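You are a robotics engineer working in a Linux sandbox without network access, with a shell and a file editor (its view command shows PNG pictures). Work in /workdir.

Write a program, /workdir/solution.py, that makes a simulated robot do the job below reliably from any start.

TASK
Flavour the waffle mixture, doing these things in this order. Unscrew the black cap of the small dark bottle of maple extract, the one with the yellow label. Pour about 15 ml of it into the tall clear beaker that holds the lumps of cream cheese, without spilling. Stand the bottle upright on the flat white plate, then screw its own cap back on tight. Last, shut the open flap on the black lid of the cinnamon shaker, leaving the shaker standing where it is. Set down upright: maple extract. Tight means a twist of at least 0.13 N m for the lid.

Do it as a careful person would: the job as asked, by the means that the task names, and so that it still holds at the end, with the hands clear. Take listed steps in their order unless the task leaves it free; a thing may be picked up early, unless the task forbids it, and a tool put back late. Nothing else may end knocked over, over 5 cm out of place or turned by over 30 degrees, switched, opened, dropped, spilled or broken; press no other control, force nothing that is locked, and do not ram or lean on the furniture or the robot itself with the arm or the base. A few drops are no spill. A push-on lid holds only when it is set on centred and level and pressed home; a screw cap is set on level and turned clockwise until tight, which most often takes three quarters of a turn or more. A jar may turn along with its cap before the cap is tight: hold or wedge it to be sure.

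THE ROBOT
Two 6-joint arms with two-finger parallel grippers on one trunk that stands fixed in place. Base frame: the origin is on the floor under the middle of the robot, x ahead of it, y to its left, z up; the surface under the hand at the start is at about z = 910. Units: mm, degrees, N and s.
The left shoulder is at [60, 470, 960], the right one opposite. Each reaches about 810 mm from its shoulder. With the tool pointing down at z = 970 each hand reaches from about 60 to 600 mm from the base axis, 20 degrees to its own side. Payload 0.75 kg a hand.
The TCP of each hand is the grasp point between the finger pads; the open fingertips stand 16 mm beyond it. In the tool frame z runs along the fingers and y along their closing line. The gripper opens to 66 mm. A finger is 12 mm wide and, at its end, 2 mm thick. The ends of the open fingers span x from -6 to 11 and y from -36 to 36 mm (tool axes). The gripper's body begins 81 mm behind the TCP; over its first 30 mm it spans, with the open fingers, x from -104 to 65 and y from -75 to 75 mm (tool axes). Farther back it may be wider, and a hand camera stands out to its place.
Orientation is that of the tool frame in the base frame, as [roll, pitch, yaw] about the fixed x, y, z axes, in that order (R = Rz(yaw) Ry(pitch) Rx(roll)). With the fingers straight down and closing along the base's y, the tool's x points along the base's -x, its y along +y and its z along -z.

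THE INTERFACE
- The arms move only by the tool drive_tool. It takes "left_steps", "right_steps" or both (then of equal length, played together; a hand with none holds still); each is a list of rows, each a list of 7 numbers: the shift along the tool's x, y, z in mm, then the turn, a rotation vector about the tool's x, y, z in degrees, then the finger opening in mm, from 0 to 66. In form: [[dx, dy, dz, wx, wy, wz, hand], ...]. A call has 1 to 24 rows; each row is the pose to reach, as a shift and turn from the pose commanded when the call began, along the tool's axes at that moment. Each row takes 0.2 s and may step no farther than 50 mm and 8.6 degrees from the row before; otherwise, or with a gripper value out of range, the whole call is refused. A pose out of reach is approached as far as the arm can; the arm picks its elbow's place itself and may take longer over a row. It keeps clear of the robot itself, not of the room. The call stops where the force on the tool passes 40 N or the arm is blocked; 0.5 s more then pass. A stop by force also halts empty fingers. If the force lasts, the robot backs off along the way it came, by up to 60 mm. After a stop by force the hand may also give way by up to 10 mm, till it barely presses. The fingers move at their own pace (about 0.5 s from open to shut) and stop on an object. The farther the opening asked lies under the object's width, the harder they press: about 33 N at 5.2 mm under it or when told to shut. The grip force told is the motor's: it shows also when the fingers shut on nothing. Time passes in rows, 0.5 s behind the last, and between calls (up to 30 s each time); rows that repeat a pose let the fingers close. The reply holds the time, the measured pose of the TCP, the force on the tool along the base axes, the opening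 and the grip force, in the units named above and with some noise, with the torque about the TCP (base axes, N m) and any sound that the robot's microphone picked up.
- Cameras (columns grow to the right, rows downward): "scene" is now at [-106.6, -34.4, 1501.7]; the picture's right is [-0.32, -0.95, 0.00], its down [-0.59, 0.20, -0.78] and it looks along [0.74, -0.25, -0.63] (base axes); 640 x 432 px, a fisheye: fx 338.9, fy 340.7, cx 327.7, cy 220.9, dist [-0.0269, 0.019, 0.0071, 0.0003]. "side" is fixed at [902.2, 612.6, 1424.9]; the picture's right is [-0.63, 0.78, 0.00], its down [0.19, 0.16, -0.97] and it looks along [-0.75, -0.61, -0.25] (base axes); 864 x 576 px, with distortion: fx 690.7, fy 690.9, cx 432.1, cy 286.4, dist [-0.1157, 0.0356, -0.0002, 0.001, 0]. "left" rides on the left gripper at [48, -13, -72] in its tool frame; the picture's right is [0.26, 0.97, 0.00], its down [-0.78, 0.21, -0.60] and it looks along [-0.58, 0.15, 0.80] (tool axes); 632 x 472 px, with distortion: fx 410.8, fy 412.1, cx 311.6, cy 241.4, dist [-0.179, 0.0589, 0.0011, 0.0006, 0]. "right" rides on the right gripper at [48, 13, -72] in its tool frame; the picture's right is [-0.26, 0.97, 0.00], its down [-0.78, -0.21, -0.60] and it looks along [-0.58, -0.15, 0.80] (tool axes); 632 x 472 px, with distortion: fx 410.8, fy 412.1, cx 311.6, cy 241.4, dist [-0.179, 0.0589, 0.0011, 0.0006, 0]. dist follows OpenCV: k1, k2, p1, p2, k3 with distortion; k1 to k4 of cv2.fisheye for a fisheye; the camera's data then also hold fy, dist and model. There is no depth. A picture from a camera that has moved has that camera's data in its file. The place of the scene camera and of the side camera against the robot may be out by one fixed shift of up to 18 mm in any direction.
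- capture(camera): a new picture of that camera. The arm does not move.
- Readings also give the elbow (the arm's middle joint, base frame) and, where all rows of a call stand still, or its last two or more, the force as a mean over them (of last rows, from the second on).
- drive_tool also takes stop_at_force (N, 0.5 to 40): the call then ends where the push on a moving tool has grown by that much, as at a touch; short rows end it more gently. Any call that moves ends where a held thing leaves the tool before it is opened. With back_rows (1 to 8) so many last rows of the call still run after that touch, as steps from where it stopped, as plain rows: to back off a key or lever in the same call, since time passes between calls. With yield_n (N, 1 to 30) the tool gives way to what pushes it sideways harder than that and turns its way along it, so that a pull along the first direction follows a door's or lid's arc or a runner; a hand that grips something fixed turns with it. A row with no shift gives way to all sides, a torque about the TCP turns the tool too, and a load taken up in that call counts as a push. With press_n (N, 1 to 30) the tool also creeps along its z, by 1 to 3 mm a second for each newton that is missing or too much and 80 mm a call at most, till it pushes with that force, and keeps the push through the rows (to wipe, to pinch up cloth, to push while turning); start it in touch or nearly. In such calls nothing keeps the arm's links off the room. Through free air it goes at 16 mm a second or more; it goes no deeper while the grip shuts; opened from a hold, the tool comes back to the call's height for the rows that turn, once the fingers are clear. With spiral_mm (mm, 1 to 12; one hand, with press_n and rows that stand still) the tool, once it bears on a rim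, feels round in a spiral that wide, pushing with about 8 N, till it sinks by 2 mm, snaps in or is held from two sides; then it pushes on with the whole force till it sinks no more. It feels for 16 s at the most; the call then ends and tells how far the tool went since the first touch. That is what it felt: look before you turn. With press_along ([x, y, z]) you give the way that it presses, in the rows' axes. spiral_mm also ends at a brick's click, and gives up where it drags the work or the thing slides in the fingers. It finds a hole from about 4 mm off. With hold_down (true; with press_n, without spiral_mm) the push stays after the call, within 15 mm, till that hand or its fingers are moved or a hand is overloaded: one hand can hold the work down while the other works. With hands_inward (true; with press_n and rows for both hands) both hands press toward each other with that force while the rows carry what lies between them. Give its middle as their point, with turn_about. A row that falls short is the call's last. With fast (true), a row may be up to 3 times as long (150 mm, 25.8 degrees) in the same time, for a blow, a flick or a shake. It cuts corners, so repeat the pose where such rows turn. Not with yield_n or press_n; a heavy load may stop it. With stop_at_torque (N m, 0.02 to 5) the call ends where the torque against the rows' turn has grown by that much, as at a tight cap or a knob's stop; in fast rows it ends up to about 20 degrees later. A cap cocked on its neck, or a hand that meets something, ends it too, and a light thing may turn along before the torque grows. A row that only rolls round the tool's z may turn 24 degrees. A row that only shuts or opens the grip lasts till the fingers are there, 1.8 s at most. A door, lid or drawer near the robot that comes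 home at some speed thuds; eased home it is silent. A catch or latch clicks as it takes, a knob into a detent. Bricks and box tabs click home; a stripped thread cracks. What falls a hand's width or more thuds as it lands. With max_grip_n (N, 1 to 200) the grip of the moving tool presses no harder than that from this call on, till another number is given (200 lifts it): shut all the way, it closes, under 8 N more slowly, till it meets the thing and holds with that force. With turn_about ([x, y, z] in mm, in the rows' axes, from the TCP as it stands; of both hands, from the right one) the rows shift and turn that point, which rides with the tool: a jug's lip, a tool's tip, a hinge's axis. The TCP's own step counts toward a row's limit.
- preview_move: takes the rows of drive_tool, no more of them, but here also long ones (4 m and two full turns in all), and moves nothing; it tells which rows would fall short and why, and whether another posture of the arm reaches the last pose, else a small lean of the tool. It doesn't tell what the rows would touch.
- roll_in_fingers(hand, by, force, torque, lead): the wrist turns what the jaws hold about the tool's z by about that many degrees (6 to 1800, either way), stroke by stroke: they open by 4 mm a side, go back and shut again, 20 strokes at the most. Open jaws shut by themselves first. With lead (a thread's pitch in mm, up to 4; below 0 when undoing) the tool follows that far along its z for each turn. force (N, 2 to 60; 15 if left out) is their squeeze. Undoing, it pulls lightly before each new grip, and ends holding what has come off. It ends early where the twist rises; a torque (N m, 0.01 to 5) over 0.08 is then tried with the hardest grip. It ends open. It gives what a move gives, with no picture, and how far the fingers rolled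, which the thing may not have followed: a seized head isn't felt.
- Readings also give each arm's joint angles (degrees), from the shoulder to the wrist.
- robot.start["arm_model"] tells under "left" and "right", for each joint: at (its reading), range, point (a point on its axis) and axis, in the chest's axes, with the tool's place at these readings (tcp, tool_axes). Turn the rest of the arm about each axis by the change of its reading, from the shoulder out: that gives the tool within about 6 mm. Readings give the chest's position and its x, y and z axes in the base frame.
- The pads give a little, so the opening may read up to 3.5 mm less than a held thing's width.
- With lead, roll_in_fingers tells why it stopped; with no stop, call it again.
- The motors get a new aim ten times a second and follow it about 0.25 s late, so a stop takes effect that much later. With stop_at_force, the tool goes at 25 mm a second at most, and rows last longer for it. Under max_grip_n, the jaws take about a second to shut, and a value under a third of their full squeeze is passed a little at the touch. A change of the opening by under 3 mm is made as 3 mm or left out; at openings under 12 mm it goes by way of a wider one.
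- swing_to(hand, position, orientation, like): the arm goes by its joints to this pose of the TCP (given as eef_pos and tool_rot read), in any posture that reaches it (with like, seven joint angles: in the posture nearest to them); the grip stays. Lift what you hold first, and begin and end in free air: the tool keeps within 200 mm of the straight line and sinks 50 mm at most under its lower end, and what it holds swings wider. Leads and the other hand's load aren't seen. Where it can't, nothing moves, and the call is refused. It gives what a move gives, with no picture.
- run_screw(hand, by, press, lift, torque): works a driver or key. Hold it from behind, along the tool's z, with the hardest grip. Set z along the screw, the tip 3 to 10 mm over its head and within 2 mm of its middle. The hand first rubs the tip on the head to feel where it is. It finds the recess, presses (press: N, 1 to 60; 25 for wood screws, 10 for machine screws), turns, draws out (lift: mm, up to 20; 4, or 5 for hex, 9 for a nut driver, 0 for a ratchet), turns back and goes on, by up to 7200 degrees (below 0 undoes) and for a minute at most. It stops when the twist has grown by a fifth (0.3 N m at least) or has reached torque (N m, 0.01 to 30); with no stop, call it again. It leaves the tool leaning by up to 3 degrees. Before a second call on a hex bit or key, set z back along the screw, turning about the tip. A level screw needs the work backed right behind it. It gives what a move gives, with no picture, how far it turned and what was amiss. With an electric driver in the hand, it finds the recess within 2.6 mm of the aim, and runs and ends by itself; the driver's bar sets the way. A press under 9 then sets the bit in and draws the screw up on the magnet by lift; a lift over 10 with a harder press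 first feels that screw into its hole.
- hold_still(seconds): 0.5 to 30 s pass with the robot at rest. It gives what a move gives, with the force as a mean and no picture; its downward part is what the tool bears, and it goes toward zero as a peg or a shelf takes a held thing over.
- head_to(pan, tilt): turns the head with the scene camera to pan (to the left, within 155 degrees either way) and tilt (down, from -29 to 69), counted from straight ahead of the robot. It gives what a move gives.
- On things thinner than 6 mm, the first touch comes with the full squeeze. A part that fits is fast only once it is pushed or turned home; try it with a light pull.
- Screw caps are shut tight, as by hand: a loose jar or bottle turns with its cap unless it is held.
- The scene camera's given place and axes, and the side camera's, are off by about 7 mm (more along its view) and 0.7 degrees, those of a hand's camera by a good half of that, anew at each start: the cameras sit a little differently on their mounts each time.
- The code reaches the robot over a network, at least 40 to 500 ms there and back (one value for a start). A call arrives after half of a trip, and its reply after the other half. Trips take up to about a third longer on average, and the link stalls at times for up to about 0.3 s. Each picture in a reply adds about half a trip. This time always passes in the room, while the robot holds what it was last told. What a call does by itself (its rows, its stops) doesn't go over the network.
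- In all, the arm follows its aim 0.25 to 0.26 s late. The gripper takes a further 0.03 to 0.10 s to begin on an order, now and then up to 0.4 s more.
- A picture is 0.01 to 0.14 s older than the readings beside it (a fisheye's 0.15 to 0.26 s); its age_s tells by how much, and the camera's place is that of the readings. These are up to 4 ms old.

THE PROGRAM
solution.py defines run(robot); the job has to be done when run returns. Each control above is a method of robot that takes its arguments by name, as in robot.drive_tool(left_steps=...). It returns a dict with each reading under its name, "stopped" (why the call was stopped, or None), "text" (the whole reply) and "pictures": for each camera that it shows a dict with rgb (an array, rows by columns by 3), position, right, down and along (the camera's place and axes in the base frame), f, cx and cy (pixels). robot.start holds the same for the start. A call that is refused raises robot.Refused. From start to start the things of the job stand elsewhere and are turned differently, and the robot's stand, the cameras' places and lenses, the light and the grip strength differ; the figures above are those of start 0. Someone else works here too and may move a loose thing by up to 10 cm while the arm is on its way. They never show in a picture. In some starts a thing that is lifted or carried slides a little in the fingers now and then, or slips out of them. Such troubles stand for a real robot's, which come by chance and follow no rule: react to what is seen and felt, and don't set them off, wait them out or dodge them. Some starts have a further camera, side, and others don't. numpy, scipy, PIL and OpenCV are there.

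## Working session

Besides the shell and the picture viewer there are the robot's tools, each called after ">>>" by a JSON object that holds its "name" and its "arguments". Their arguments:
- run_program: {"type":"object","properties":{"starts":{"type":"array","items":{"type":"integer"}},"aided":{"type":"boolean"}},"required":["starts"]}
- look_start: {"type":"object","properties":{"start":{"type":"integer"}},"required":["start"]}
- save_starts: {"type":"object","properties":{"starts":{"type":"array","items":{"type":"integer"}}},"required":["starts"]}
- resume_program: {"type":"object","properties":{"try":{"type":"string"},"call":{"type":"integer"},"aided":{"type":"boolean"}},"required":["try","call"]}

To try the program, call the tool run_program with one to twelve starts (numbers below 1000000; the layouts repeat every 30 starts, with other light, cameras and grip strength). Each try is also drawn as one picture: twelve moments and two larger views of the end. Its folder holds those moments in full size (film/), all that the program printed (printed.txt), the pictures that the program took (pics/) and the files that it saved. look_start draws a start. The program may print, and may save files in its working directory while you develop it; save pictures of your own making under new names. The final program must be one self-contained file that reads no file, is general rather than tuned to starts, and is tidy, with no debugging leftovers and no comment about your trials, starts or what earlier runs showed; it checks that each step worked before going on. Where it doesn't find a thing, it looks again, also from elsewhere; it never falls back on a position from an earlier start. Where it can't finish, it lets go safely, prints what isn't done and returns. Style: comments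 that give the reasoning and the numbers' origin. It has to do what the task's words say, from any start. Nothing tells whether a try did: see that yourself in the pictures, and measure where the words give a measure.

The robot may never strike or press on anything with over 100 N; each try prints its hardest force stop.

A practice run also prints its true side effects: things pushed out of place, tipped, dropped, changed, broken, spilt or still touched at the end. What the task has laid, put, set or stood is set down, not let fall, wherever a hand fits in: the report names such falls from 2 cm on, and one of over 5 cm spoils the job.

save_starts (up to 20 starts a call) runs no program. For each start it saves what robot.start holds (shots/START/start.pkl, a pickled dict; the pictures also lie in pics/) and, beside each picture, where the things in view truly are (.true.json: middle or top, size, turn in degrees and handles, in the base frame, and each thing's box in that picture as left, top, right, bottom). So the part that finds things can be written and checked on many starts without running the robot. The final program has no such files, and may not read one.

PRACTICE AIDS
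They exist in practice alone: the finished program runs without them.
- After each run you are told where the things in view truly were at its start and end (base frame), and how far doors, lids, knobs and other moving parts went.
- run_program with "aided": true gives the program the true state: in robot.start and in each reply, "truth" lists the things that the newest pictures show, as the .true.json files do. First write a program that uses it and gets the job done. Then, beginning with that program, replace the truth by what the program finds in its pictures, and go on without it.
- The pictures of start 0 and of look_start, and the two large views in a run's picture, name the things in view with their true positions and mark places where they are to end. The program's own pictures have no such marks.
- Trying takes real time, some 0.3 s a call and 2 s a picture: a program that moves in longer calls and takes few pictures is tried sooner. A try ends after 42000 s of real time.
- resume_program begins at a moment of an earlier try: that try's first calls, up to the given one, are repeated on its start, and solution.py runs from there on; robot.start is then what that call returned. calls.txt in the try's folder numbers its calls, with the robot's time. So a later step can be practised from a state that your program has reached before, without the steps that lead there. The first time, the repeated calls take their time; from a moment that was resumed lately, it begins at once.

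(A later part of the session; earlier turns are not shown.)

```bash
cd /workdir; wc -l src/*; cat src/a_head.py src/b_vision.py | head -520
```

```text
   78 src/a_head.py
  377 src/b_vision.py
  372 src/c_arm.py
  484 src/d_job.py
  116 src/e_pour.py
  201 src/f_cap.py
   62 src/g_flap.py
   37 src/h_run.py
 1727 total
"""Flavour the waffle mixture with maple extract.

The right hand lifts the bottle and brings it to the left one, which holds it while the cap is
unscrewed and then pours, watched by the right hand's camera. The right hand takes the open
bottle back, stands it on the plate and screws the cap on. The left hand shuts the shaker's flap.

Units are mm, degrees and newtons; places are in the robot's base frame.
"""
import contextlib
import itertools
import math
import warnings

import cv2
import numpy as np
from scipy.spatial.transform import Rotation

warnings.filterwarnings("ignore", "Gimbal lock")  # a level hand has many angles, all equally good

UP = np.array([0.0, 0.0, 1.0])
COUNTER = 910.0  # height of the work top, as given


class Trouble(Exception):
    """A step has failed in a way that trying again has not mended."""


class Lost(Trouble):
    """A thing has left the fingers, or is not where the hand went for it."""


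# ---------------------------------------------------------------------------------- geometry

def norm(v):
    return float(np.linalg.norm(v))


def unit(v):
    v = np.asarray(v, float)
    return v / (np.linalg.norm(v, axis=-1, keepdims=True) + 1e-12)


def flat(v):
    return np.array([v[0], v[1], 0.0])


def at_height(p, z):
    return np.array([p[0], p[1], z], float)


def heading(azimuth):
    return np.array([math.cos(math.radians(azimuth)), math.sin(math.radians(azimuth)), 0.0])


def bearing(v):
    return math.degrees(math.atan2(v[1], v[0]))


def matrix(rotation_vector):
    return Rotation.from_rotvec(rotation_vector, degrees=True).as_matrix()


def vector(rotation_matrix):
    return Rotation.from_matrix(rotation_matrix).as_rotvec(degrees=True)


def between(a, b):
    """The shortest rotation that takes direction a to direction b."""
    return Rotation.align_vectors([b], [a])[0].as_matrix()


def aim(azimuth, pitch, roll=0.0):
    """Tool axes with the fingers toward azimuth, pitch under the horizon; at roll 0 they close
    level and the camera is underneath."""
    z = heading(azimuth) * math.cos(math.radians(pitch)) - UP * math.sin(math.radians(pitch))
    y = heading(azimuth + 90)
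    return np.column_stack([np.cross(y, z), y, z]) @ matrix(UP * roll)


# ------------------------------------------------------------------------------------ vision
# Every thing of the job is a body of revolution. It is found by laying its outline over the
# picture and asking each piece of the outline for the kind of edge that belongs there.

DARK, YELLOW, TAN, GREY, GLASSY, WHITE = range(6)  # what lies on the inner side of an edge


class Shape:
    """profile: (radius, height, edge kind of the stretch that begins there), from the foot up.
    rings: (radius, height, kind, side, arc), level circles whose inner side is above (-1), below
    (1) or toward the axis (0), seen within arc degrees of their nearest point.
    filling: rates what lies inside the outline, from 0 to 1."""

    def __init__(self, profile, rings=(), step=2.5, filling=None):
        self.profile = np.array([p[:2] for p in profile], float).reshape(-1, 2)
        self.kinds = [p[2] for p in profile]
        self.rings, self.step, self.filling = rings, step, filling
        self.middle = max([p[1] for p in list(profile) + list(rings)]) / 2
        self.known = {}

    def outline(self, out, up):
        """Points, outward directions and kinds of the edges seen from (out, 0, up)."""
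        key = (round(math.degrees(math.atan2(up - self.middle, out))),
               round(20 * math.log(math.hypot(out, up - self.middle))))
            self.known[key] = self.trace(np.array([max(out, 1.0), 0.0, up]))

    def trace(self, eye):
        parts = []

        def add(radius, height, angle, tangent, outward, kind):
            """tangent and outward are given as (radial, around, up)."""
            radius, height, angle = np.broadcast_arrays(radius, height, angle)
            c, s = np.cos(angle), np.sin(angle)
            turned = [np.column_stack([v[0] * c - v[1] * s, v[0] * s + v[1] * c, v[2] + 0 * c])
                      for v in (tangent, outward)]
            parts.append((np.column_stack([radius * c, radius * s, height]), *turned,
                          np.full(len(c), kind)))

        def around(radius):
            return np.linspace(-np.pi, np.pi, 2 * int(np.pi * radius / self.step), endpoint=False)

        runs = np.diff(self.profile, axis=0)
        normals = unit(runs[:, ::-1] * [1, -1])
        for i, (run, normal) in enumerate(zip(runs, normals)):
            radius, height = self.profile[i]
            if self.kinds[i] is None:
                continue
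            # A cone's limb lies where its normal is square to the line of sight.
            grazing = normal[0] * radius + normal[1] * (height - eye[2])
            if abs(grazing) < abs(normal[0] * eye[0]):
                count = max(1, int(norm(run) / self.step))
                along = (np.arange(count) + 0.5) / count
                for side in (-1, 1):
                    add(radius + along * run[0], height + along * run[1],
                        side * math.acos(grazing / (normal[0] * eye[0])),
                        (run[0], 0, run[1]), (normal[0], 0, normal[1]), self.kinds[i])
            # A convex corner shows where only one of its two faces looks at the eye.
            if i and runs[i - 1, 0] * run[1] > runs[i - 1, 1] * run[0]:
                angle = around(radius)
                before, after = (n[0] * (eye[0] * np.cos(angle) - radius) + n[1] * (eye[2] - height)
                                 for n in (normals[i - 1], normal))
                mean = normals[i - 1] + normal
                add(radius, height, angle[before * after < 0], (0, 1, 0), (mean[0], 0, mean[1]),
                    self.kinds[i])
        limbs = sum(len(part[0]) for part in parts)
        for radius, height, kind, side, arc in self.rings:
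            angle = around(radius)
            add(radius, height, angle[np.abs(angle) <= math.radians(arc)], (0, 1, 0),
                (1 - abs(side), 0, side), kind)

        points, tangents, outward, kinds = map(np.concatenate, zip(*parts))
        sight = unit(eye - points)
        across = unit(np.cross(tangents, sight))
        across *= np.sign((across * outward).sum(1))[:, None]
        painted = np.arange(len(points)) >= limbs
        seen = np.ones(len(points), bool)
        if len(self.profile):  # drop edges that have the body itself before or behind them
            ray = points[:, None] + sight[:, None] * np.arange(-90, 90, 1.5)[:, None]
            heights = self.profile[:, 1] + 1e-6 * np.arange(len(self.profile))
            wall = np.interp(ray[..., 2], heights, self.profile[:, 0], left=0, right=0)
            inside = np.hypot(ray[..., 0], ray[..., 1]) < wall - 0.4
            seen = ~inside[:, 61:].any(1) & (painted | ~inside.any(1))
        return points[seen], across[seen], kinds[seen]


def ring(radius, height, angles):
    return np.array([heading(a) * radius + UP * height for a in angles])


def middle_of(values):
    """The median along the last axis, with unseen values counted as low."""
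    return np.median(np.nan_to_num(values, nan=-9), -1)


def ramp(value, bad, good):
    return np.clip((value - bad) / (good - bad), 0.1, 1)


def holds_cheese(view, place):
    """Pale, slightly warm lumps fill the lowest 40 mm of the beaker, over its cold grey foot.
    The wooden board is far warmer than either."""
    lumps = place(np.vstack([ring(12, 28, range(0, 360, 60)), ring(18, 22, (-50, 0, 50))]))
    foot = place(ring(41, 4, range(-60, 61, 20)))
    warmth = np.nan_to_num(view.at(view.warmth, lumps))
    warmer = middle_of(warmth) + middle_of(-view.at(view.warmth, foot))
    beside = np.nan_to_num(view.at(view.warmth, place(ring(60, 0, range(-105, 106, 15)))))
    return (ramp(warmer, -0.03, 0.03) * ramp(np.sort(warmth)[..., -3], 0.2, 0.14)
            * ramp((beside < 0.08).mean(-1), 0.4, 0.9)
            * ramp(middle_of(view.at(view.light, lumps)), 0.25, 0.45))


def stands_free(view, place):
    """From afar, a pot among the cords has much the beaker's edges, but no bare counter round it."""
    beside = view.at(view.light, place(ring(60, 0, range(-105, 106, 15))))
    return holds_cheese(view, place) * ramp(middle_of(beside), 0.8, 1.0)


def is_plate(view, place):
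    """The plate is pale all over, and its near rim casts a shadow, which a paper does not."""
    face = place(np.vstack([ring(35, 8, range(0, 360, 45)), ring(70, 15, range(0, 360, 20))]))
    pale = (view.at(view.light, face) > 0.7) & (view.at(view.warmth, face) < 0.08)
    rim, under = (view.at(view.light, place(ring(radius, 19, range(-50, 51, 10)))) for radius in (76, 91))
    return ramp(pale.mean(-1), 0, 0.7) * ramp(middle_of(1 - under / (rim + 0.01)), 0, 0.12)


def label_ends(view, place):
    """Seen from the side, a glint and the black print can mark off a patch that looks like the
    whole label of a farther bottle. But then there is more yellow round it."""
    around = np.vstack([*(ring(24, height, (-90, 90)) for height in range(10, 52, 5)),
                        ring(20, 60, range(-60, 61, 15))])
    return ramp((view.at(view.maps[YELLOW], place(around)) > 1).mean(-1), 0.4, 0)


# Sizes are measured from pictures of the things themselves.
BOTTLE_RADIUS, BOTTLE_HEIGHT, CAPPED_HEIGHT, CAP_HEIGHT = 20.0, 91.0, 94.0, 18.0
GLASS = [(0, 0, DARK), (17.6, 0, DARK), (20.1, 2.5, DARK), (20.1, 6.3, YELLOW), (20.1, 55.2, DARK),
         (18.7, 61.6, DARK), (15.1, 65.6, DARK), (11.9, 69.5, DARK), (8.5, 74, DARK)]
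LABEL = [(20.1, 6.3, YELLOW, -1, 65), (20.1, 55.2, YELLOW, 1, 65)]
CAPPED = Shape(GLASS + [(8.5, 76.3, DARK), (11.3, 76.3, DARK), (11.3, 93, DARK), (10.3, 94, DARK),
                        (0, 94, None)], LABEL)
UNCAPPED = Shape(GLASS + [(8.5, 91, DARK), (0, 91, None)], LABEL + [(20.1, 55.2, DARK, -1, 80)], 1.5)
LABELLED, LABELLED_SIDE = (Shape([(20.1, 6.3, YELLOW), (20.1, 55.2, None)], LABEL, filling=filling)
                           for filling in (None, label_ends))  # these show among black fingers too
CAP = Shape([(0, 0, DARK), (11.3, 0, DARK), (11.3, 16.8, DARK), (10.3, 17.8, DARK), (0, 17.8, None)],
            step=1.5)
CAP_TOP = Shape([], [(10.8, CAP_HEIGHT, DARK, 0, 180)], 1.5)  # darker than the cap's wall and the fingers
BEAKER_RADIUS, BEAKER_HEIGHT = 58.0, 190.0  # with the spout
BEAKER, DISTANT_BEAKER = (Shape([(36.4, 26, GLASSY), (44, 118, None)], [(51.2, 1, GREY, 0, 110)], 4, filling)
                          for filling in (holds_cheese, stands_free))
PLATE_FLOOR = 7.0
PLATE = Shape([], [(83.5, 19, WHITE, 0, 180)], 6, is_plate)
PLATE_RIM = Shape([], PLATE.rings, 4)
SHAKER_RADIUS, SHAKER_HEIGHT, FLAP_LENGTH = 31.0, 131.0, 33.0
SHAKER = Shape([(0, 0, TAN), (30.5, 2, TAN), (30.5, 98, None), (31, 106, DARK), (31, 130, DARK),
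                (0, 130, None)], [(31, 106, DARK, -1, 65)], step=4)
LID = Shape([(0, -24, DARK), (31, -24, DARK), (31, 0, DARK), (0, 0, None)])  # from its top down
# A finger's outline, as seen from its hand's camera: the far edge, the tip and the outer near
# edge. Each is two ends in tool axes, with y counted outward from the pad, and its outer side.
FINGER = [((-1.5, 0.2, 14), (-14.9, 3.8, -24), (-1, 0, 0)), ((1, 0, 16), (7, 0, 16), (0, 0, 1)),
          ((9.5, 3.1, 14), (16.2, 17.2, -19), (0, 1, 0))]


class Found:
    def __init__(self, foot, axis, score):
        self.foot, self.axis, self.score = foot, axis, score

    def point(self, height):
        return self.foot + self.axis * height


class View:
    """One picture with its camera, and a map for each kind of edge."""

    def __init__(self, picture):
        self.camera = picture
        self.eye = np.array(picture["position"], float)
        self.axes = np.array([picture[k] for k in ("right", "down", "along")], float)
        self.focal = float(picture["f"])
        # Colours count relative to the brightest third of the picture, which is the pale
        # counter or wall: that takes out the exposure and the colour cast.
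        rgb = cv2.GaussianBlur(np.asarray(picture["rgb"], np.float32), (0, 0), 0.7)
        sparse = rgb[::4, ::4].reshape(-1, 3)
        pale = sparse[sparse.min(1) >= np.percentile(sparse.min(1), 70)]
        self.rgb = rgb / np.maximum(np.median(pale, axis=0), 20)
        r, g, b = cv2.split(self.rgb)
        self.light, self.warmth = self.rgb.mean(2), (r - b) / (r + b + 0.3)
        # Faint edges are sought among pale things alone, or any cord would outshine them.
        faint = np.where(self.light > 0.3, np.log(self.light + 0.05), np.nan).astype(np.float32)
        # Each map is scaled so that a plain edge of its kind is a step of about 1.
        self.maps = {DARK: -2.5 * np.sqrt(np.minimum(self.rgb.max(2), 1) + 0.03),
                     YELLOW: 12 * np.maximum((g - b) / (g + b + 0.15)
                                             - 1.2 * np.maximum(r - g, 0) / (r + g + 0.15), 0),
                     TAN: 7 * self.warmth, GREY: -8 * faint, GLASSY: -12 * faint, WHITE: 10 * faint}

    def project(self, points):
        x, y, z = np.moveaxis((points - self.eye) @ self.axes.T, -1, 0)
        k = self.camera["dist"]
        if self.camera["model"] == "fisheye":
            radius = np.hypot(x, y) + 1e-9
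            angle = np.arctan2(radius, z)
            s = angle * angle
            scale = angle * (1 + s * (k[0] + s * (k[1] + s * (k[2] + s * k[3])))) / radius
            u, v = x * scale, y * scale
        else:
            x, y = x / np.maximum(z, 1e-3), y / np.maximum(z, 1e-3)
            s = np.minimum(x * x + y * y, 2.5)
            scale = 1 + s * (k[0] + s * (k[1] + s * k[4]))
            u = x * scale + 2 * k[2] * x * y + k[3] * (s + 2 * x * x)
            v = y * scale + k[2] * (s + 2 * y * y) + 2 * k[3] * x * y
        return np.stack([self.focal * u + self.camera["cx"],
                         self.camera["fy"] * v + self.camera["cy"]], -1)

    def finger_offset(self, tcp, axes, gap):
        """How far, in tool axes, the hand's own fingers seem to be from their place; and a score."""
        points, across = [], []
        for side, line in itertools.product((-1, 1), FINGER):
            start, end, outward = np.array(line) * [1, side, 1] @ axes.T
            points.append(tcp + side * gap / 2 * axes[:, 1] + np.linspace(start, end, 16))
            normal = unit(np.cross(end - start, self.eye - points[-1]))
            across.append(normal * np.sign(normal @ outward)[:, None])
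        points = np.concatenate(points)
        across = self.lay(points, np.concatenate(across))[1]
        offset = np.zeros(3)
        for step, count, cap in ((1.5, 10, 1), (0.4, 5, 1), (0.12, 5, 9)):
            grid = offset + step * np.array(list(itertools.product(range(-count, count + 1), repeat=3)))
            strength = np.nan_to_num(self.edges(self.project(points + (grid @ axes.T)[:, None]), across[None],
                                                np.full(len(points), DARK), 3 * step + 1))
            best = np.argmax(np.clip(strength, -0.5, cap).mean(1))
            offset = grid[best]
        return offset, float((strength[best] > 0.3).mean())

    def hide_fingers(self, tcp, axes, gap):
        """Blank the hand's own fingers: two wedges that widen from the tips backward."""
        height, width = self.rgb.shape[:2]
        c = self.camera
        pixels = np.stack(np.meshgrid(np.arange(1.5, width, 4), np.arange(1.5, height, 4)), -1)
        lens = np.array([[c["f"], 0, c["cx"]], [0, c["fy"], c["cy"]], [0, 0, 1]], float)
        plane = cv2.undistortPoints(pixels.reshape(-1, 1, 2), lens, np.array(c["dist"], float))[:, 0]
        rays = unit(np.column_stack([plane, np.ones(len(plane))])) @ self.axes @ axes
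        x, y, z = ((self.eye - tcp) @ axes + rays[:, None] * np.arange(20, 125, 2)[:, None]).T
        back, out = 17 - z, np.abs(y) - gap / 2
        hit = ((back > 0) & (out > 0.1 * back - 1) & (out < 3 + 0.43 * back)
               & (x > -1 - 0.35 * back) & (x < 9 + 0.21 * back)).any(0)
        hit = cv2.dilate(hit.reshape(pixels.shape[:2]).astype(np.uint8), np.ones((3, 3)))
        hidden = cv2.resize(hit, (width, height), interpolation=cv2.INTER_NEAREST) > 0
        for image in (self.light, self.warmth, self.maps[DARK]):
            image[hidden] = np.nan

    @staticmethod
    def sample(image, pixels):
        """Values at an array of pixel places; NaN where nothing is seen."""
        places = np.clip(pixels, -9, 9999).astype(np.float32).reshape(-1, pixels.shape[-2], 2)
        values = cv2.remap(image, places, None, cv2.INTER_LINEAR, borderValue=(math.nan,) * 4)
        return values.reshape(pixels.shape[:-1] + image.shape[2:])

    def at(self, image, points):
        return self.sample(image, self.project(points))

    def edges(self, pixels, across, kinds, width):
        """How well an edge of each point's kind lies at pixels[..., point, :]."""
        strength = np.zeros(pixels.shape[:-1], np.float32)
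        for kind in np.unique(kinds):
            here = pixels[..., kinds == kind, :]
            step = across[..., kinds == kind, :] * width
            strength[..., kinds == kind] = (self.sample(self.maps[kind], here - step)
                                            - self.sample(self.maps[kind], here + step))
        return strength

    def lay(self, points, outward):
        pixels = self.project(points)
        return pixels, unit(self.project(points + 0.1 * outward) - pixels)

    def rate(self, shape, place, strength, kinds):
        """One score in 0..1: every kind of edge has to be there, and enough of it in sight."""
        score = 1.0
        for kind in np.unique(kinds):
            part = np.clip(strength[..., kinds == kind], -0.5, 1)
            seen = np.maximum(np.isfinite(part).sum(-1), 0.5 * part.shape[-1])
            score = score * np.maximum(np.nansum(part, -1) / seen, 0.01)
        return score ** (1 / len(np.unique(kinds))) * (shape.filling(self, place) if shape.filling else 1)

    def frame(self, foot, axis):
        """Axes at a thing's foot: toward the eye, sideways, along its axis."""
        toward = unit(self.eye - foot - ((self.eye - foot) @ axis) * axis)
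        return np.array([toward, np.cross(axis, toward), axis])

    def search(self, shape, centre, axis, reach, rise, allowed, count):
        """The best few places within reach of centre across the axis, and rise along it."""
        frame = self.frame(centre, axis)
        out, _, up = frame @ (self.eye - centre)
        pixel = math.hypot(out, up - shape.middle) / self.focal  # mm that one pixel spans
        step = max(2 * pixel, reach / 85, 1.5)
        feet, scores = [], []
        for distance in np.arange(max(out - reach, step), out + reach, step):
            angle = np.arange(-np.pi, np.pi, step / distance)
            toward = np.outer(np.cos(angle), frame[0]) + np.outer(np.sin(angle), frame[1])
            level = self.eye - up * axis - distance * toward
            keep = (np.linalg.norm(level - centre, axis=1) <= reach) & allowed(level)
            if not keep.any():
                continue
            toward, level = toward[keep], level[keep]
            frames = np.stack([toward, np.cross(axis, toward), axis + 0 * toward], 1)
            for lift in np.linspace(-rise, rise, 2 * int(rise / max(step, 4)) + 1) if rise > step else [0]:
                points, outward, kinds = shape.outline(distance, up - lift)
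                feet.append(level + lift * axis)

                def place(local):
                    return local @ frames + feet[-1][:, None]

                pixels, across = self.lay(place(points[::2]), outward[::2] @ frames)
                strength = self.edges(pixels, across, kinds[::2], max(1.6, 0.8 * step / pixel))
                scores.append(self.rate(shape, place, strength, kinds[::2]))
        if not feet:
            return []
        feet, scores, best = np.concatenate(feet), np.concatenate(scores), []
        for _ in range(count):
            best.append(feet[np.argmax(scores)])
            scores[np.linalg.norm(feet - best[-1], axis=1) < 3 * step + 2] = 0
        return best

    def fit(self, shape, foot, axis, lean, rise):
        """Move the outline onto the nearest edges. lean (degrees) and rise (mm) tell how far the
        axis and the height may plausibly be off."""
        foot0, axis0 = foot, axis
        pixel = norm(self.eye - foot - axis * shape.middle) / self.focal
        widest, width = min(10.0, 2 + 3 / pixel), 1.4 + 0.3 / pixel
        for span in (*np.geomspace(widest, 2.5, 5), 2.5, 0):
            frame = self.frame(foot, axis)
            local, outward, kinds = shape.outline(*(frame @ (self.eye - foot))[::2])
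            points = foot + local @ frame
            pixels, across = self.lay(points, outward @ frame)
            if not span:
                strength = self.edges(pixels, across, kinds, width)
                return Found(foot, axis, float(self.rate(shape, lambda p: foot + p @ frame, strength, kinds)))
            offsets = np.arange(-span, span + 0.01, 0.25)
            strength = np.nan_to_num(self.edges(pixels + offsets[:, None, None] * across, across[None],
                                                kinds, 0.8 * width))
            peak = np.argmax(strength * np.exp(-0.5 * (offsets[:, None] / span) ** 2), 0)
            weight = np.clip(strength[peak, np.arange(len(peak))], 0, 1)
            # Five small motions: three shifts and two leans about the middle.
            arm = local - [0, 0, shape.middle]
            motions = [*frame, *(np.outer(arm[:, 2], frame[i]) - np.outer(arm[:, i], axis) for i in (0, 1))]
            slopes = np.array([((self.project(points + 0.001 * m) - pixels) * across).sum(1) / 0.001
                               for m in motions]).T
            stiffness = (2 / np.array([40, 40, rise, math.radians(lean), math.radians(lean)])) ** 2
            home = np.r_[frame @ (foot0 - foot), frame[:2] @ (axis0 - axis)]
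            change = np.zeros(5)
            for scale in np.geomspace(span, 0.7, 6):
                w = weight / (1 + ((offsets[peak] - slopes @ change) / scale) ** 2)
                change = np.linalg.solve(slopes.T @ (slopes * w[:, None]) + np.diag(stiffness),
                                         slopes.T @ (w * offsets[peak]) + stiffness * home)
            middle = foot + axis * shape.middle + change[:3] @ frame
            axis = unit(axis + change[3:] @ frame[:2])
            foot = middle - axis * shape.middle

    def find(self, shape, centre, reach, axis=UP, lean=3.0, rise=12.0, allowed=lambda feet: True):
        starts = self.search(shape, np.asarray(centre, float), axis, reach, rise, allowed, 4)
        fits = [self.fit(shape, foot, axis, lean, rise or 1.0) for foot in starts]
        return max(fits, key=lambda f: f.score, default=Found(centre, axis, 0.0))

    def find_lying(self, shape, centre, reach):
        """A thing on its side, pointing any way, with its middle level with centre and within reach."""
        pixel = norm(self.eye - centre) / self.focal
        step = max(2 * pixel, 2.0)
        grid = np.array([(x, y, 0) for x, y in itertools.product(np.arange(-reach, reach, step), repeat=2)])
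        fits = []
        for axis in map(heading, range(0, 360, 15)):
            foot = centre - shape.middle * axis
            frame = self.frame(foot, axis)
            points, outward, kinds = (part[::3] for part in shape.outline(*(frame @ (self.eye - foot))[::2]))
            pixels, across = self.lay(foot + grid[:, None] + points @ frame, outward @ frame)
            scores = self.rate(shape, None, self.edges(pixels, across, kinds, 0.8 * step / pixel), kinds)
            fits.append(self.fit(shape, foot + grid[np.argmax(scores)], axis, lean=4, rise=20))
        return max(fits, key=lambda f: f.score)
```

```bash
cd /workdir; cat src/c_arm.py
```

```text
# -------------------------------------------------------------------------------------- arms

JOINTS = [0, 1, 3, 4, 5, 6]  # of the seven readings, the third is a joint that these arms lack
OPEN = 66.0
# Spheres (x, y, z, radius) in tool axes round the given gripper body, its camera and the wrist.
HAND = [(0, -52, -101, 25), (0, 52, -101, 25), (0, 0, -105, 30), (-42, 0, -108, 30),
        (-76, 0, -108, 32), (50, 0, -92, 30), (0, 0, -145, 45), (0, 0, -195, 45)]


class Link:
    """The robot, with its newest readings kept at hand."""

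    def __init__(self, robot):
        self.robot, self.last, self.heard = robot, robot.start, set()

    def call(self, name, **arguments):
        reply = getattr(self.robot, name)(**arguments)
        if "clock" in reply:
            self.last = reply
        for line in reply["text"].splitlines():
            if line.startswith("heard"):
                self.heard.update(sound for sound in ("click", "thud") if sound in line)
        return reply

    def look(self, camera):
        return View(self.call("capture", camera=camera)["pictures"][camera])


class Arm:
    """One arm. It is commanded in its joints, through rows that follow the joints' path, so that
    the wrist's roll and the elbow never take a surprising way round."""

    def __init__(self, link, side):
        self.link, self.side = link, side
        model = link.robot.start["arm_model"][side]
        chest = np.array(link.last["chest position"], float)
        chest_axes = np.array(link.last["chest axes"], float)
        self.zero = np.array(model["at"], float)[JOINTS]
        self.limits = np.array(model["range"], float)[JOINTS]
        self.pivots = chest + np.array(model["point"], float)[JOINTS] @ chest_axes
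        self.hinges = unit(np.array(model["axis"], float)[JOINTS] @ chest_axes)
        self.tool = (chest + np.array(model["tcp"], float) @ chest_axes,
                     Rotation.from_matrix((np.array(model["tool_axes"], float) @ chest_axes).T).as_matrix())
        self.shoulder = self.pivots[1]
        self.askew = np.zeros(6)  # how far each joint truly stands beyond its reading
        self.order = self.joints  # the joint angles last commanded
        # By how much the order has to lead each joint as its angle falls (row 0) or grows
        # (row 1). Only the shoulder, lifting the arm, sticks by much; the rest is learnt.
        self.lead = np.array([[-0.2, -1.5, -0.3, 0, -0.2, 0], [0.2, 0, 0, 0, 0, 0]])
        self.opening = OPEN  # as last commanded
        camera = View(link.robot.start["pictures"][side])
        self.eye, self.eye_axes = (camera.eye - self.tcp) @ self.axes, camera.axes @ self.axes
        self.eye_trust = 0.5
        self.load = []  # spheres like HAND, round what the fingers hold

    def read(self, name):
        return self.link.last[f"{self.side}_{name}"]

    @property
    def joints(self):
        """The joint readings, sharpened by the tool's reading, which is the steadier."""
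        axes = Rotation.from_euler("xyz", self.read("tool_rot"), degrees=True).as_matrix()
        rough = np.array(self.read("joint angles"))[JOINTS]
        return self.solve(np.array(self.read("eef_pos")), axes, rough, 4, 10)[0] + self.askew

    @property
    def tcp(self):
        return self.forward(self.joints)[0]

    @property
    def axes(self):
        return self.forward(self.joints)[1]

    @property
    def gap(self):
        return self.read("finger_gap")

    def azimuth(self, point):
        return bearing(point - self.shoulder)

    def look(self):
        """The camera is up to 10 mm off its given place. The open fingers, which it has in view,
        tell by how much, as soon as they stand out against something pale."""
        view, tcp, axes = self.link.look(self.side), self.tcp, self.axes
        view.eye, view.axes = tcp + axes @ self.eye, self.eye_axes @ axes.T
        if self.gap > OPEN - 2 and self.eye_trust < 0.93:
            offset, score = view.finger_offset(tcp, axes, self.gap)
            if score > self.eye_trust:
                self.eye, self.eye_trust = self.eye - offset, score
                view.eye = tcp + axes @ self.eye
        view.hide_fingers(tcp, axes, self.gap)
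        return view

    def in_hand(self, thing):
        return Found((thing.foot - self.tcp) @ self.axes, thing.axis @ self.axes, thing.score)

    def in_room(self, thing):
        return Found(self.tcp + self.axes @ thing.foot, self.axes @ thing.axis, thing.score)

    def plumb(self, standing):
        """What stands on the counter is upright, so its seeming lean is the wrist's unread one.
        Takes that into account from now on, and gives the thing's place anew."""
        seen, hinges = self.in_hand(standing), self.forward(self.joints)[3]
        change = np.zeros(6)
        change[3:5] = np.linalg.lstsq(hinges[3:5, :2].T, vector(between(standing.axis, UP))[:2], rcond=0.3)[0]
        self.askew, self.order = self.askew + change, self.order + change
        return self.in_room(seen)

    def forward(self, joints):
        """The tool's place and axes, and each joint's pivot and hinge, for one posture or many."""
        steps = matrix((self.hinges * (joints - self.zero)[..., None]).reshape(-1, 3))
        steps = np.moveaxis(steps.reshape(joints.shape + (3, 3)), -3, 0)
        turn, shift, pivots, hinges = np.eye(3), 0.0, [], []
        for pivot, hinge, step in zip(self.pivots, self.hinges, steps):
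            shift = shift + turn @ pivot
            turn = turn @ step
            pivots.append(shift + 0 * turn[..., 0])
            hinges.append(turn @ hinge)
            shift = shift - turn @ pivot
        return turn @ self.tool[0] + shift, turn @ self.tool[1], np.stack(pivots, -2), np.stack(hinges, -2)

    def solve(self, tcp, axes, joints, rounds=40, damping=4, lever=200, free=1):
        """Damped least squares from the given joints, of which only the free ones move.
        A radian of the tool's turn counts as lever mm; 200 is the hand's length."""
        for _ in range(rounds):
            place, turn, pivots, hinges = self.forward(joints)
            error = np.r_[tcp - place, lever * np.radians(vector(axes @ turn.T))]
            if norm(error) < 0.02:
                break
            slopes = np.vstack([np.cross(hinges, place - pivots).T, lever * hinges.T]) * free
            step = np.degrees(slopes.T @ np.linalg.solve(slopes @ slopes.T + damping ** 2 * np.eye(6), error))
            joints = joints + step / max(1, np.abs(step).max() / 20)
        return joints, norm(error)

    def posture(self, tcp, axes, near=None):
        """Elbow-up joint angles for a pose, with the wrist nearest to near's; None if out of reach."""
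        near = self.order if near is None else near
        wrist = tcp - 200 * axes[:, 2]
        turn = self.zero[0] + self.hinges[0, 2] * self.azimuth(wrist)
        joints, error = self.solve(tcp, axes, np.array([turn, 0, 95, 0, near[4], near[5]]))
        if abs(joints[5]) > 174:
            joints[5] -= math.copysign(360, joints[5])
        # The elbow is straight at 11 degrees; near that the arm cannot correct its sag.
        usable = (np.all((joints > self.limits[:, 0] + 1) & (joints < self.limits[:, 1] - 1))
                  and joints[2] > 24 and abs(joints[3]) < 80)
        return joints if error < 0.5 and usable else None

    def reaches(self, tcp, axes):
        return self.posture(tcp, axes) is not None

    def leaning(self, tcp, axes):
        """A pose in free air, with the fingers tipped outward if it is out of reach otherwise."""
        tipped = (matrix(angle * heading(self.azimuth(tcp) - 90)) @ axes for angle in range(0, 16, 3))
        return tcp, next((other for other in tipped if self.reaches(tcp, other)), axes)

    def needed(self, tcp, axes, near=None):
        joints = self.posture(tcp, axes, near)
        if joints is None:
            raise Trouble(f"the {self.side} hand cannot reach {np.round(tcp).tolist()}")
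        return joints

    def clearance(self, joints, obstacles):
        """Least distance of forearm, hand and load from upright cylinders (x, y, radius, top)."""
        tcp, axes, pivots, _ = self.forward(np.atleast_2d(joints))
        fingers = [(2, side * (self.gap / 2 + 0.8 * radius - 4), z, radius) for side in (-1, 1)
                   for z, radius in ((8, 10), (-14, 14), (-40, 18), (-66, 22))]
        local = np.array(fingers + HAND + self.load, float)
        forearm = [pivots[:, [4]] + share * (pivots[:, [2]] - pivots[:, [4]]) for share in (0.2, 0.4, 0.6)]
        centres = np.concatenate([tcp[:, None] + local[:, :3] @ axes.transpose(0, 2, 1), *forearm], 1)
        obstacles = np.array(obstacles, float)
        aside = np.linalg.norm(centres[..., None, :2] - obstacles[:, :2], axis=-1) - obstacles[:, 2]
        above = centres[..., None, 2] - obstacles[:, 3]
        distance = np.where((aside > 0) & (above > 0), np.hypot(aside, above), np.maximum(aside, above))
        return (distance.min(-1) - np.r_[local[:, 3], 45, 45, 45]).min(-1)

    def drive(self, *waypoints, speed=150.0, turn=40.0, rest=0, **options):
        """Command a path through joint waypoints; speed in mm/s, turn in degrees/s."""
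        path = [self.order]
        for goal in waypoints:
            places, turns = self.forward(np.linspace(path[-1], goal, 9))[:2]
            seconds = 8 * max(np.linalg.norm(np.diff(places, axis=0), axis=1).max() / speed,
                              np.linalg.norm(vector(turns[:-1].transpose(0, 2, 1) @ turns[1:]), axis=1).max() / turn)
            path += list(np.linspace(path[-1], goal, max(1, math.ceil(seconds / 0.2)) + 1)[1:])
        path = np.array(path[1:] + [path[-1]] * rest)
        for first in range(0, len(path), 24):
            tcp, axes = self.forward(self.order - self.askew)[:2]
            places, turns = self.forward(path[first:first + 24] - self.askew)[:2]
            rows = np.column_stack([(places - tcp) @ axes, vector(axes.T @ turns), np.full(len(places), self.opening)])
            reply = self.link.call("drive_tool", **{f"{self.side}_steps": rows.tolist()}, **options)
            self.order = path[first:first + 24][-1]
            if self.fell_short(reply):
                return False
        return True

    def fell_short(self, reply):
        if not reply["stopped"] and "out of reach" not in reply["text"]:
            return False
        self.order = self.joints
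        if "left the tool" in reply["text"]:
            raise Lost(f"the {self.side} hand has lost what it held")
        return True

    def move(self, *waypoints, stops=3, **how):
        """Drive through free air, with the order leading each joint by what its friction needs.
        With the arm stretched, that friction alone can read as 40 N; then the move is taken up again."""
        now = self.joints
        change = waypoints[-1] - (now, *waypoints)[-2]
        way, moving = ((change > 0).astype(int), np.arange(6)), np.abs(change) > 0.02
        lead = np.where(moving, self.lead[way], self.order - now)
        if self.drive(*(joints + lead for joints in waypoints), **how):
            self.lead[way] += moving * np.clip(self.order - self.joints - self.lead[way], -0.6, 0.6)
        elif stops and self.order[2] < 65:
            detours = [norm(self.order - a) + norm(self.order - b) - norm(a - b)
                       for a, b in zip((now, *waypoints), waypoints)]
            self.move(*waypoints[np.argmin(detours):], stops=stops - 1, speed=40)
        else:
            raise Trouble(f"the {self.side} arm was stopped on its way")

    def swing(self, joints, splits=2):
        """For moves that straighten the wrist on the way, where rows would stall. A swing for
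        which the robot finds no way is made in halves."""
        tcp, axes = self.forward(joints - self.askew)[:2]
        try:
            reply = self.link.call("swing_to", hand=self.side, position=tcp.tolist(),
                                   orientation=Rotation.from_matrix(axes).as_euler("xyz", degrees=True).tolist(),
                                   like=np.insert(joints - self.askew, 2, 0).tolist())
        except self.link.robot.Refused:
            if not splits:
                raise
            self.swing((self.joints + joints) / 2, splits - 1)
            return self.swing(joints, splits - 1)
        self.order = np.array(joints)
        if self.fell_short(reply):
            raise Trouble(f"the {self.side} arm was stopped on its way")

    def go(self, tcp, axes, within=4.0, **how):
        """Along a straight line to a pose nearby, and on to within so many mm of it."""
        start, joints, goal = self.tcp, self.joints, self.needed(tcp, axes)
        shares = np.linspace(0, 1, 2 + int(norm(tcp - start) / 60))[1:]
        on_way = joints + shares[:, None] * (goal - joints)
        self.move(*(self.solve(start + share * (tcp - start), self.forward(guess)[1], guess)[0]
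                    for share, guess in zip(shares, on_way)), **how)
        self.trim(tcp, axes, within)

    def trim(self, tcp, axes, within):
        """The shoulder sticks too much for small steps, so these are left to the other joints and
        the last millimetres to the wrist, at the cost of a slight lean."""
        for _ in range(5):
            miss = tcp - self.tcp
            if norm(miss[:2]) < within and abs(miss[2]) < max(within, 2):
                break
            if norm(miss) > 5:
                self.move(self.solve(tcp, axes, self.joints)[0])
            else:
                arm = norm(miss[:2]) > 2.5 or abs(miss[2]) > max(within, 2)
                self.move(self.solve(tcp, axes, self.joints, 3, lever=40, free=[arm, 0, arm, 1, 1, 1])[0])

    def travel(self, goal, obstacles, speed=150.0):
        """To a posture, 35 mm clear of everything where the two ends leave that much: the places
        of things and the hand's own are each good to about 15 mm."""
        start = self.joints

        def judge(vias):
            points = np.array([start, *vias, goal])
            path = np.concatenate([np.linspace(a, b, 16) for a, b in zip(points, points[1:])])
            clear = self.clearance(path, obstacles)
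            strides = np.linalg.norm(np.diff(self.forward(path)[0], axis=0), axis=1)
            lawful = np.all((vias > self.limits[:, 0] + 1) & (vias < self.limits[:, 1] - 1) & (vias[:, [2]] > 24))
            return strides @ (1 + np.maximum(35 - clear[1:], 0) ** 2 / 20) if lawful else np.inf, clear

        vias = np.linspace(start, goal, 4)[1:3]
        cost, clear = judge(vias)
        enough = min(35, clear[0], clear[-1])
        direct = clear.min() > enough - 1
        random = np.random.default_rng(0)
        for spread in [] if direct else np.geomspace(25, 2, 300):
            # The wrist undoes what shoulder and elbow add to the pitch, so a load stays upright.
            a, b, c = random.normal(0, spread, (3, 2)) * (random.random(2) < 0.7)
            other = vias + np.column_stack([a, b, c, 0 * a, -b - c, 0 * a])
            if (verdict := judge(other))[0] < cost:
                vias, (cost, clear) = other, verdict
        if clear.min() < min(15, enough - 5):
            raise Trouble(f"the {self.side} hand finds no clear way")
        route = [goal] if direct else [*vias, goal]
        if all(start[4] * joints[4] > 0 for joints in route):
            self.move(*route, speed=speed)
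        else:
            for joints in route:
                self.swing(joints)

    def shift(self, offset, roll=0.0, **how):
        """Change the order as it stands, with no regard to friction: for moves in contact."""
        tcp, axes = self.forward(self.order)[:2]
        return self.drive(self.solve(tcp + offset, axes, self.order)[0] + self.rolled(roll), **how)

    def rolled(self, angle):
        """The change of the joints that rolls the tool about its z."""
        return np.r_[np.zeros(5), angle * np.sign(self.hinges[5] @ self.tool[1][:, 2])]

    def roll_to(self, joint_angle):
        self.drive(np.r_[self.order[:5], joint_angle], turn=110)

    def shoulder_step(self):
        """The change of the shoulder alone that lowers the hand by 1 mm. It moves on a slight arc,
        but without the sideways scatter of the other joints' friction."""
        return np.array([0, math.degrees(1 / norm(flat(self.tcp - self.shoulder))), 0, 0, 0, 0])

    def on_arc(self, joints, height):
        """The pose, so much higher, from which the shoulder alone brings the hand to a posture."""
        return self.forward(joints - height * self.shoulder_step())[:2]

    def descend(self, tcp, axes, within, **how):
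        """Like go, but true in height too, where trimming up and down overshoots by 4 mm."""
        self.go(*self.on_arc(self.needed(tcp, axes), 5), within, **how)
        self.sink_to(tcp[2] - 0.5)

    def sink_to(self, height):
        for _ in range(8):
            if self.tcp[2] < height + 1.5:
                break
            self.drive(self.order + min(self.tcp[2] - height, 6) * self.shoulder_step())

    def pressing(self):
        """The downward push. The elbow's friction makes the force reading jump along the line from
        shoulder to wrist, by 20 N in a stretched arm, so only the part across that line is used."""
        force, line = np.array(self.read("force")), self.forward(self.joints)[2][4] - self.shoulder
        return force[2] - line[2] * (force @ flat(line)) / norm(flat(line)) ** 2

    def lower(self, most, by_shoulder=False):
        """Go on downward till something bears the hand, which then stays put and falls behind its
        order. 5 mm behind are about 6 N, and more than a free joint's scatter. Where the load slides
        up between the fingers instead, the force tells; sinking freely it reads about 7 N."""
        tcp, axes = self.forward(self.order)[:2]
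        step = self.shoulder_step() if by_shoulder else self.solve(tcp - UP, axes, self.order)[0] - self.order
        height, ordered, sunk = self.tcp[2], 0, [0]
        for count in range(int(most / 3) + 12):
            stuck = sunk[-1] < 1 and count < 5  # up to 15 mm of order go into breaking the shoulder free
            self.drive(self.order + 3 * step)
            sunk.append(height - self.tcp[2])
            ordered = sunk[-1] if stuck else ordered + 3
            if (ordered - sunk[-1] > 5 and sunk[-1] - sunk[-3] < 1.5) or self.pressing() > 19:
                self.drive(self.order - np.clip(ordered - sunk[-1] - 2, 1, 6) * step)
                return True
            if sunk[-1] > most:
                break
        return False

    def push(self, more, roll=0.0, **how):
        """Push straight down by so many newtons more. Ordering a lower place would also push
        sideways, so each joint is wound up by its own share; they take up to 6 N m to the degree."""
        tcp, _, pivots, hinges = self.forward(self.joints)
        levers = np.cross(hinges, tcp - pivots) @ -UP / 1000
        return self.drive(self.order + more * levers / 6 + self.rolled(roll), **how)

    def bear_down(self, force, roll=0.0):
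        """One step toward a steady push with this force."""
        return self.push(np.clip(force - self.pressing(), -12, 9), roll)

    def set_fingers(self, opening):
        self.opening = opening
        self.drive(self.order, rest=2)
        if opening:
            self.load = []

    def holds(self, width):
        """The pads give, and the fingers bend round what lies deep between them."""
        return 0.78 * width < self.gap < width + 2

    def check_hold(self, width):
        if not self.holds(width):
            raise Lost(f"the {self.side} hand has lost what it held")
```

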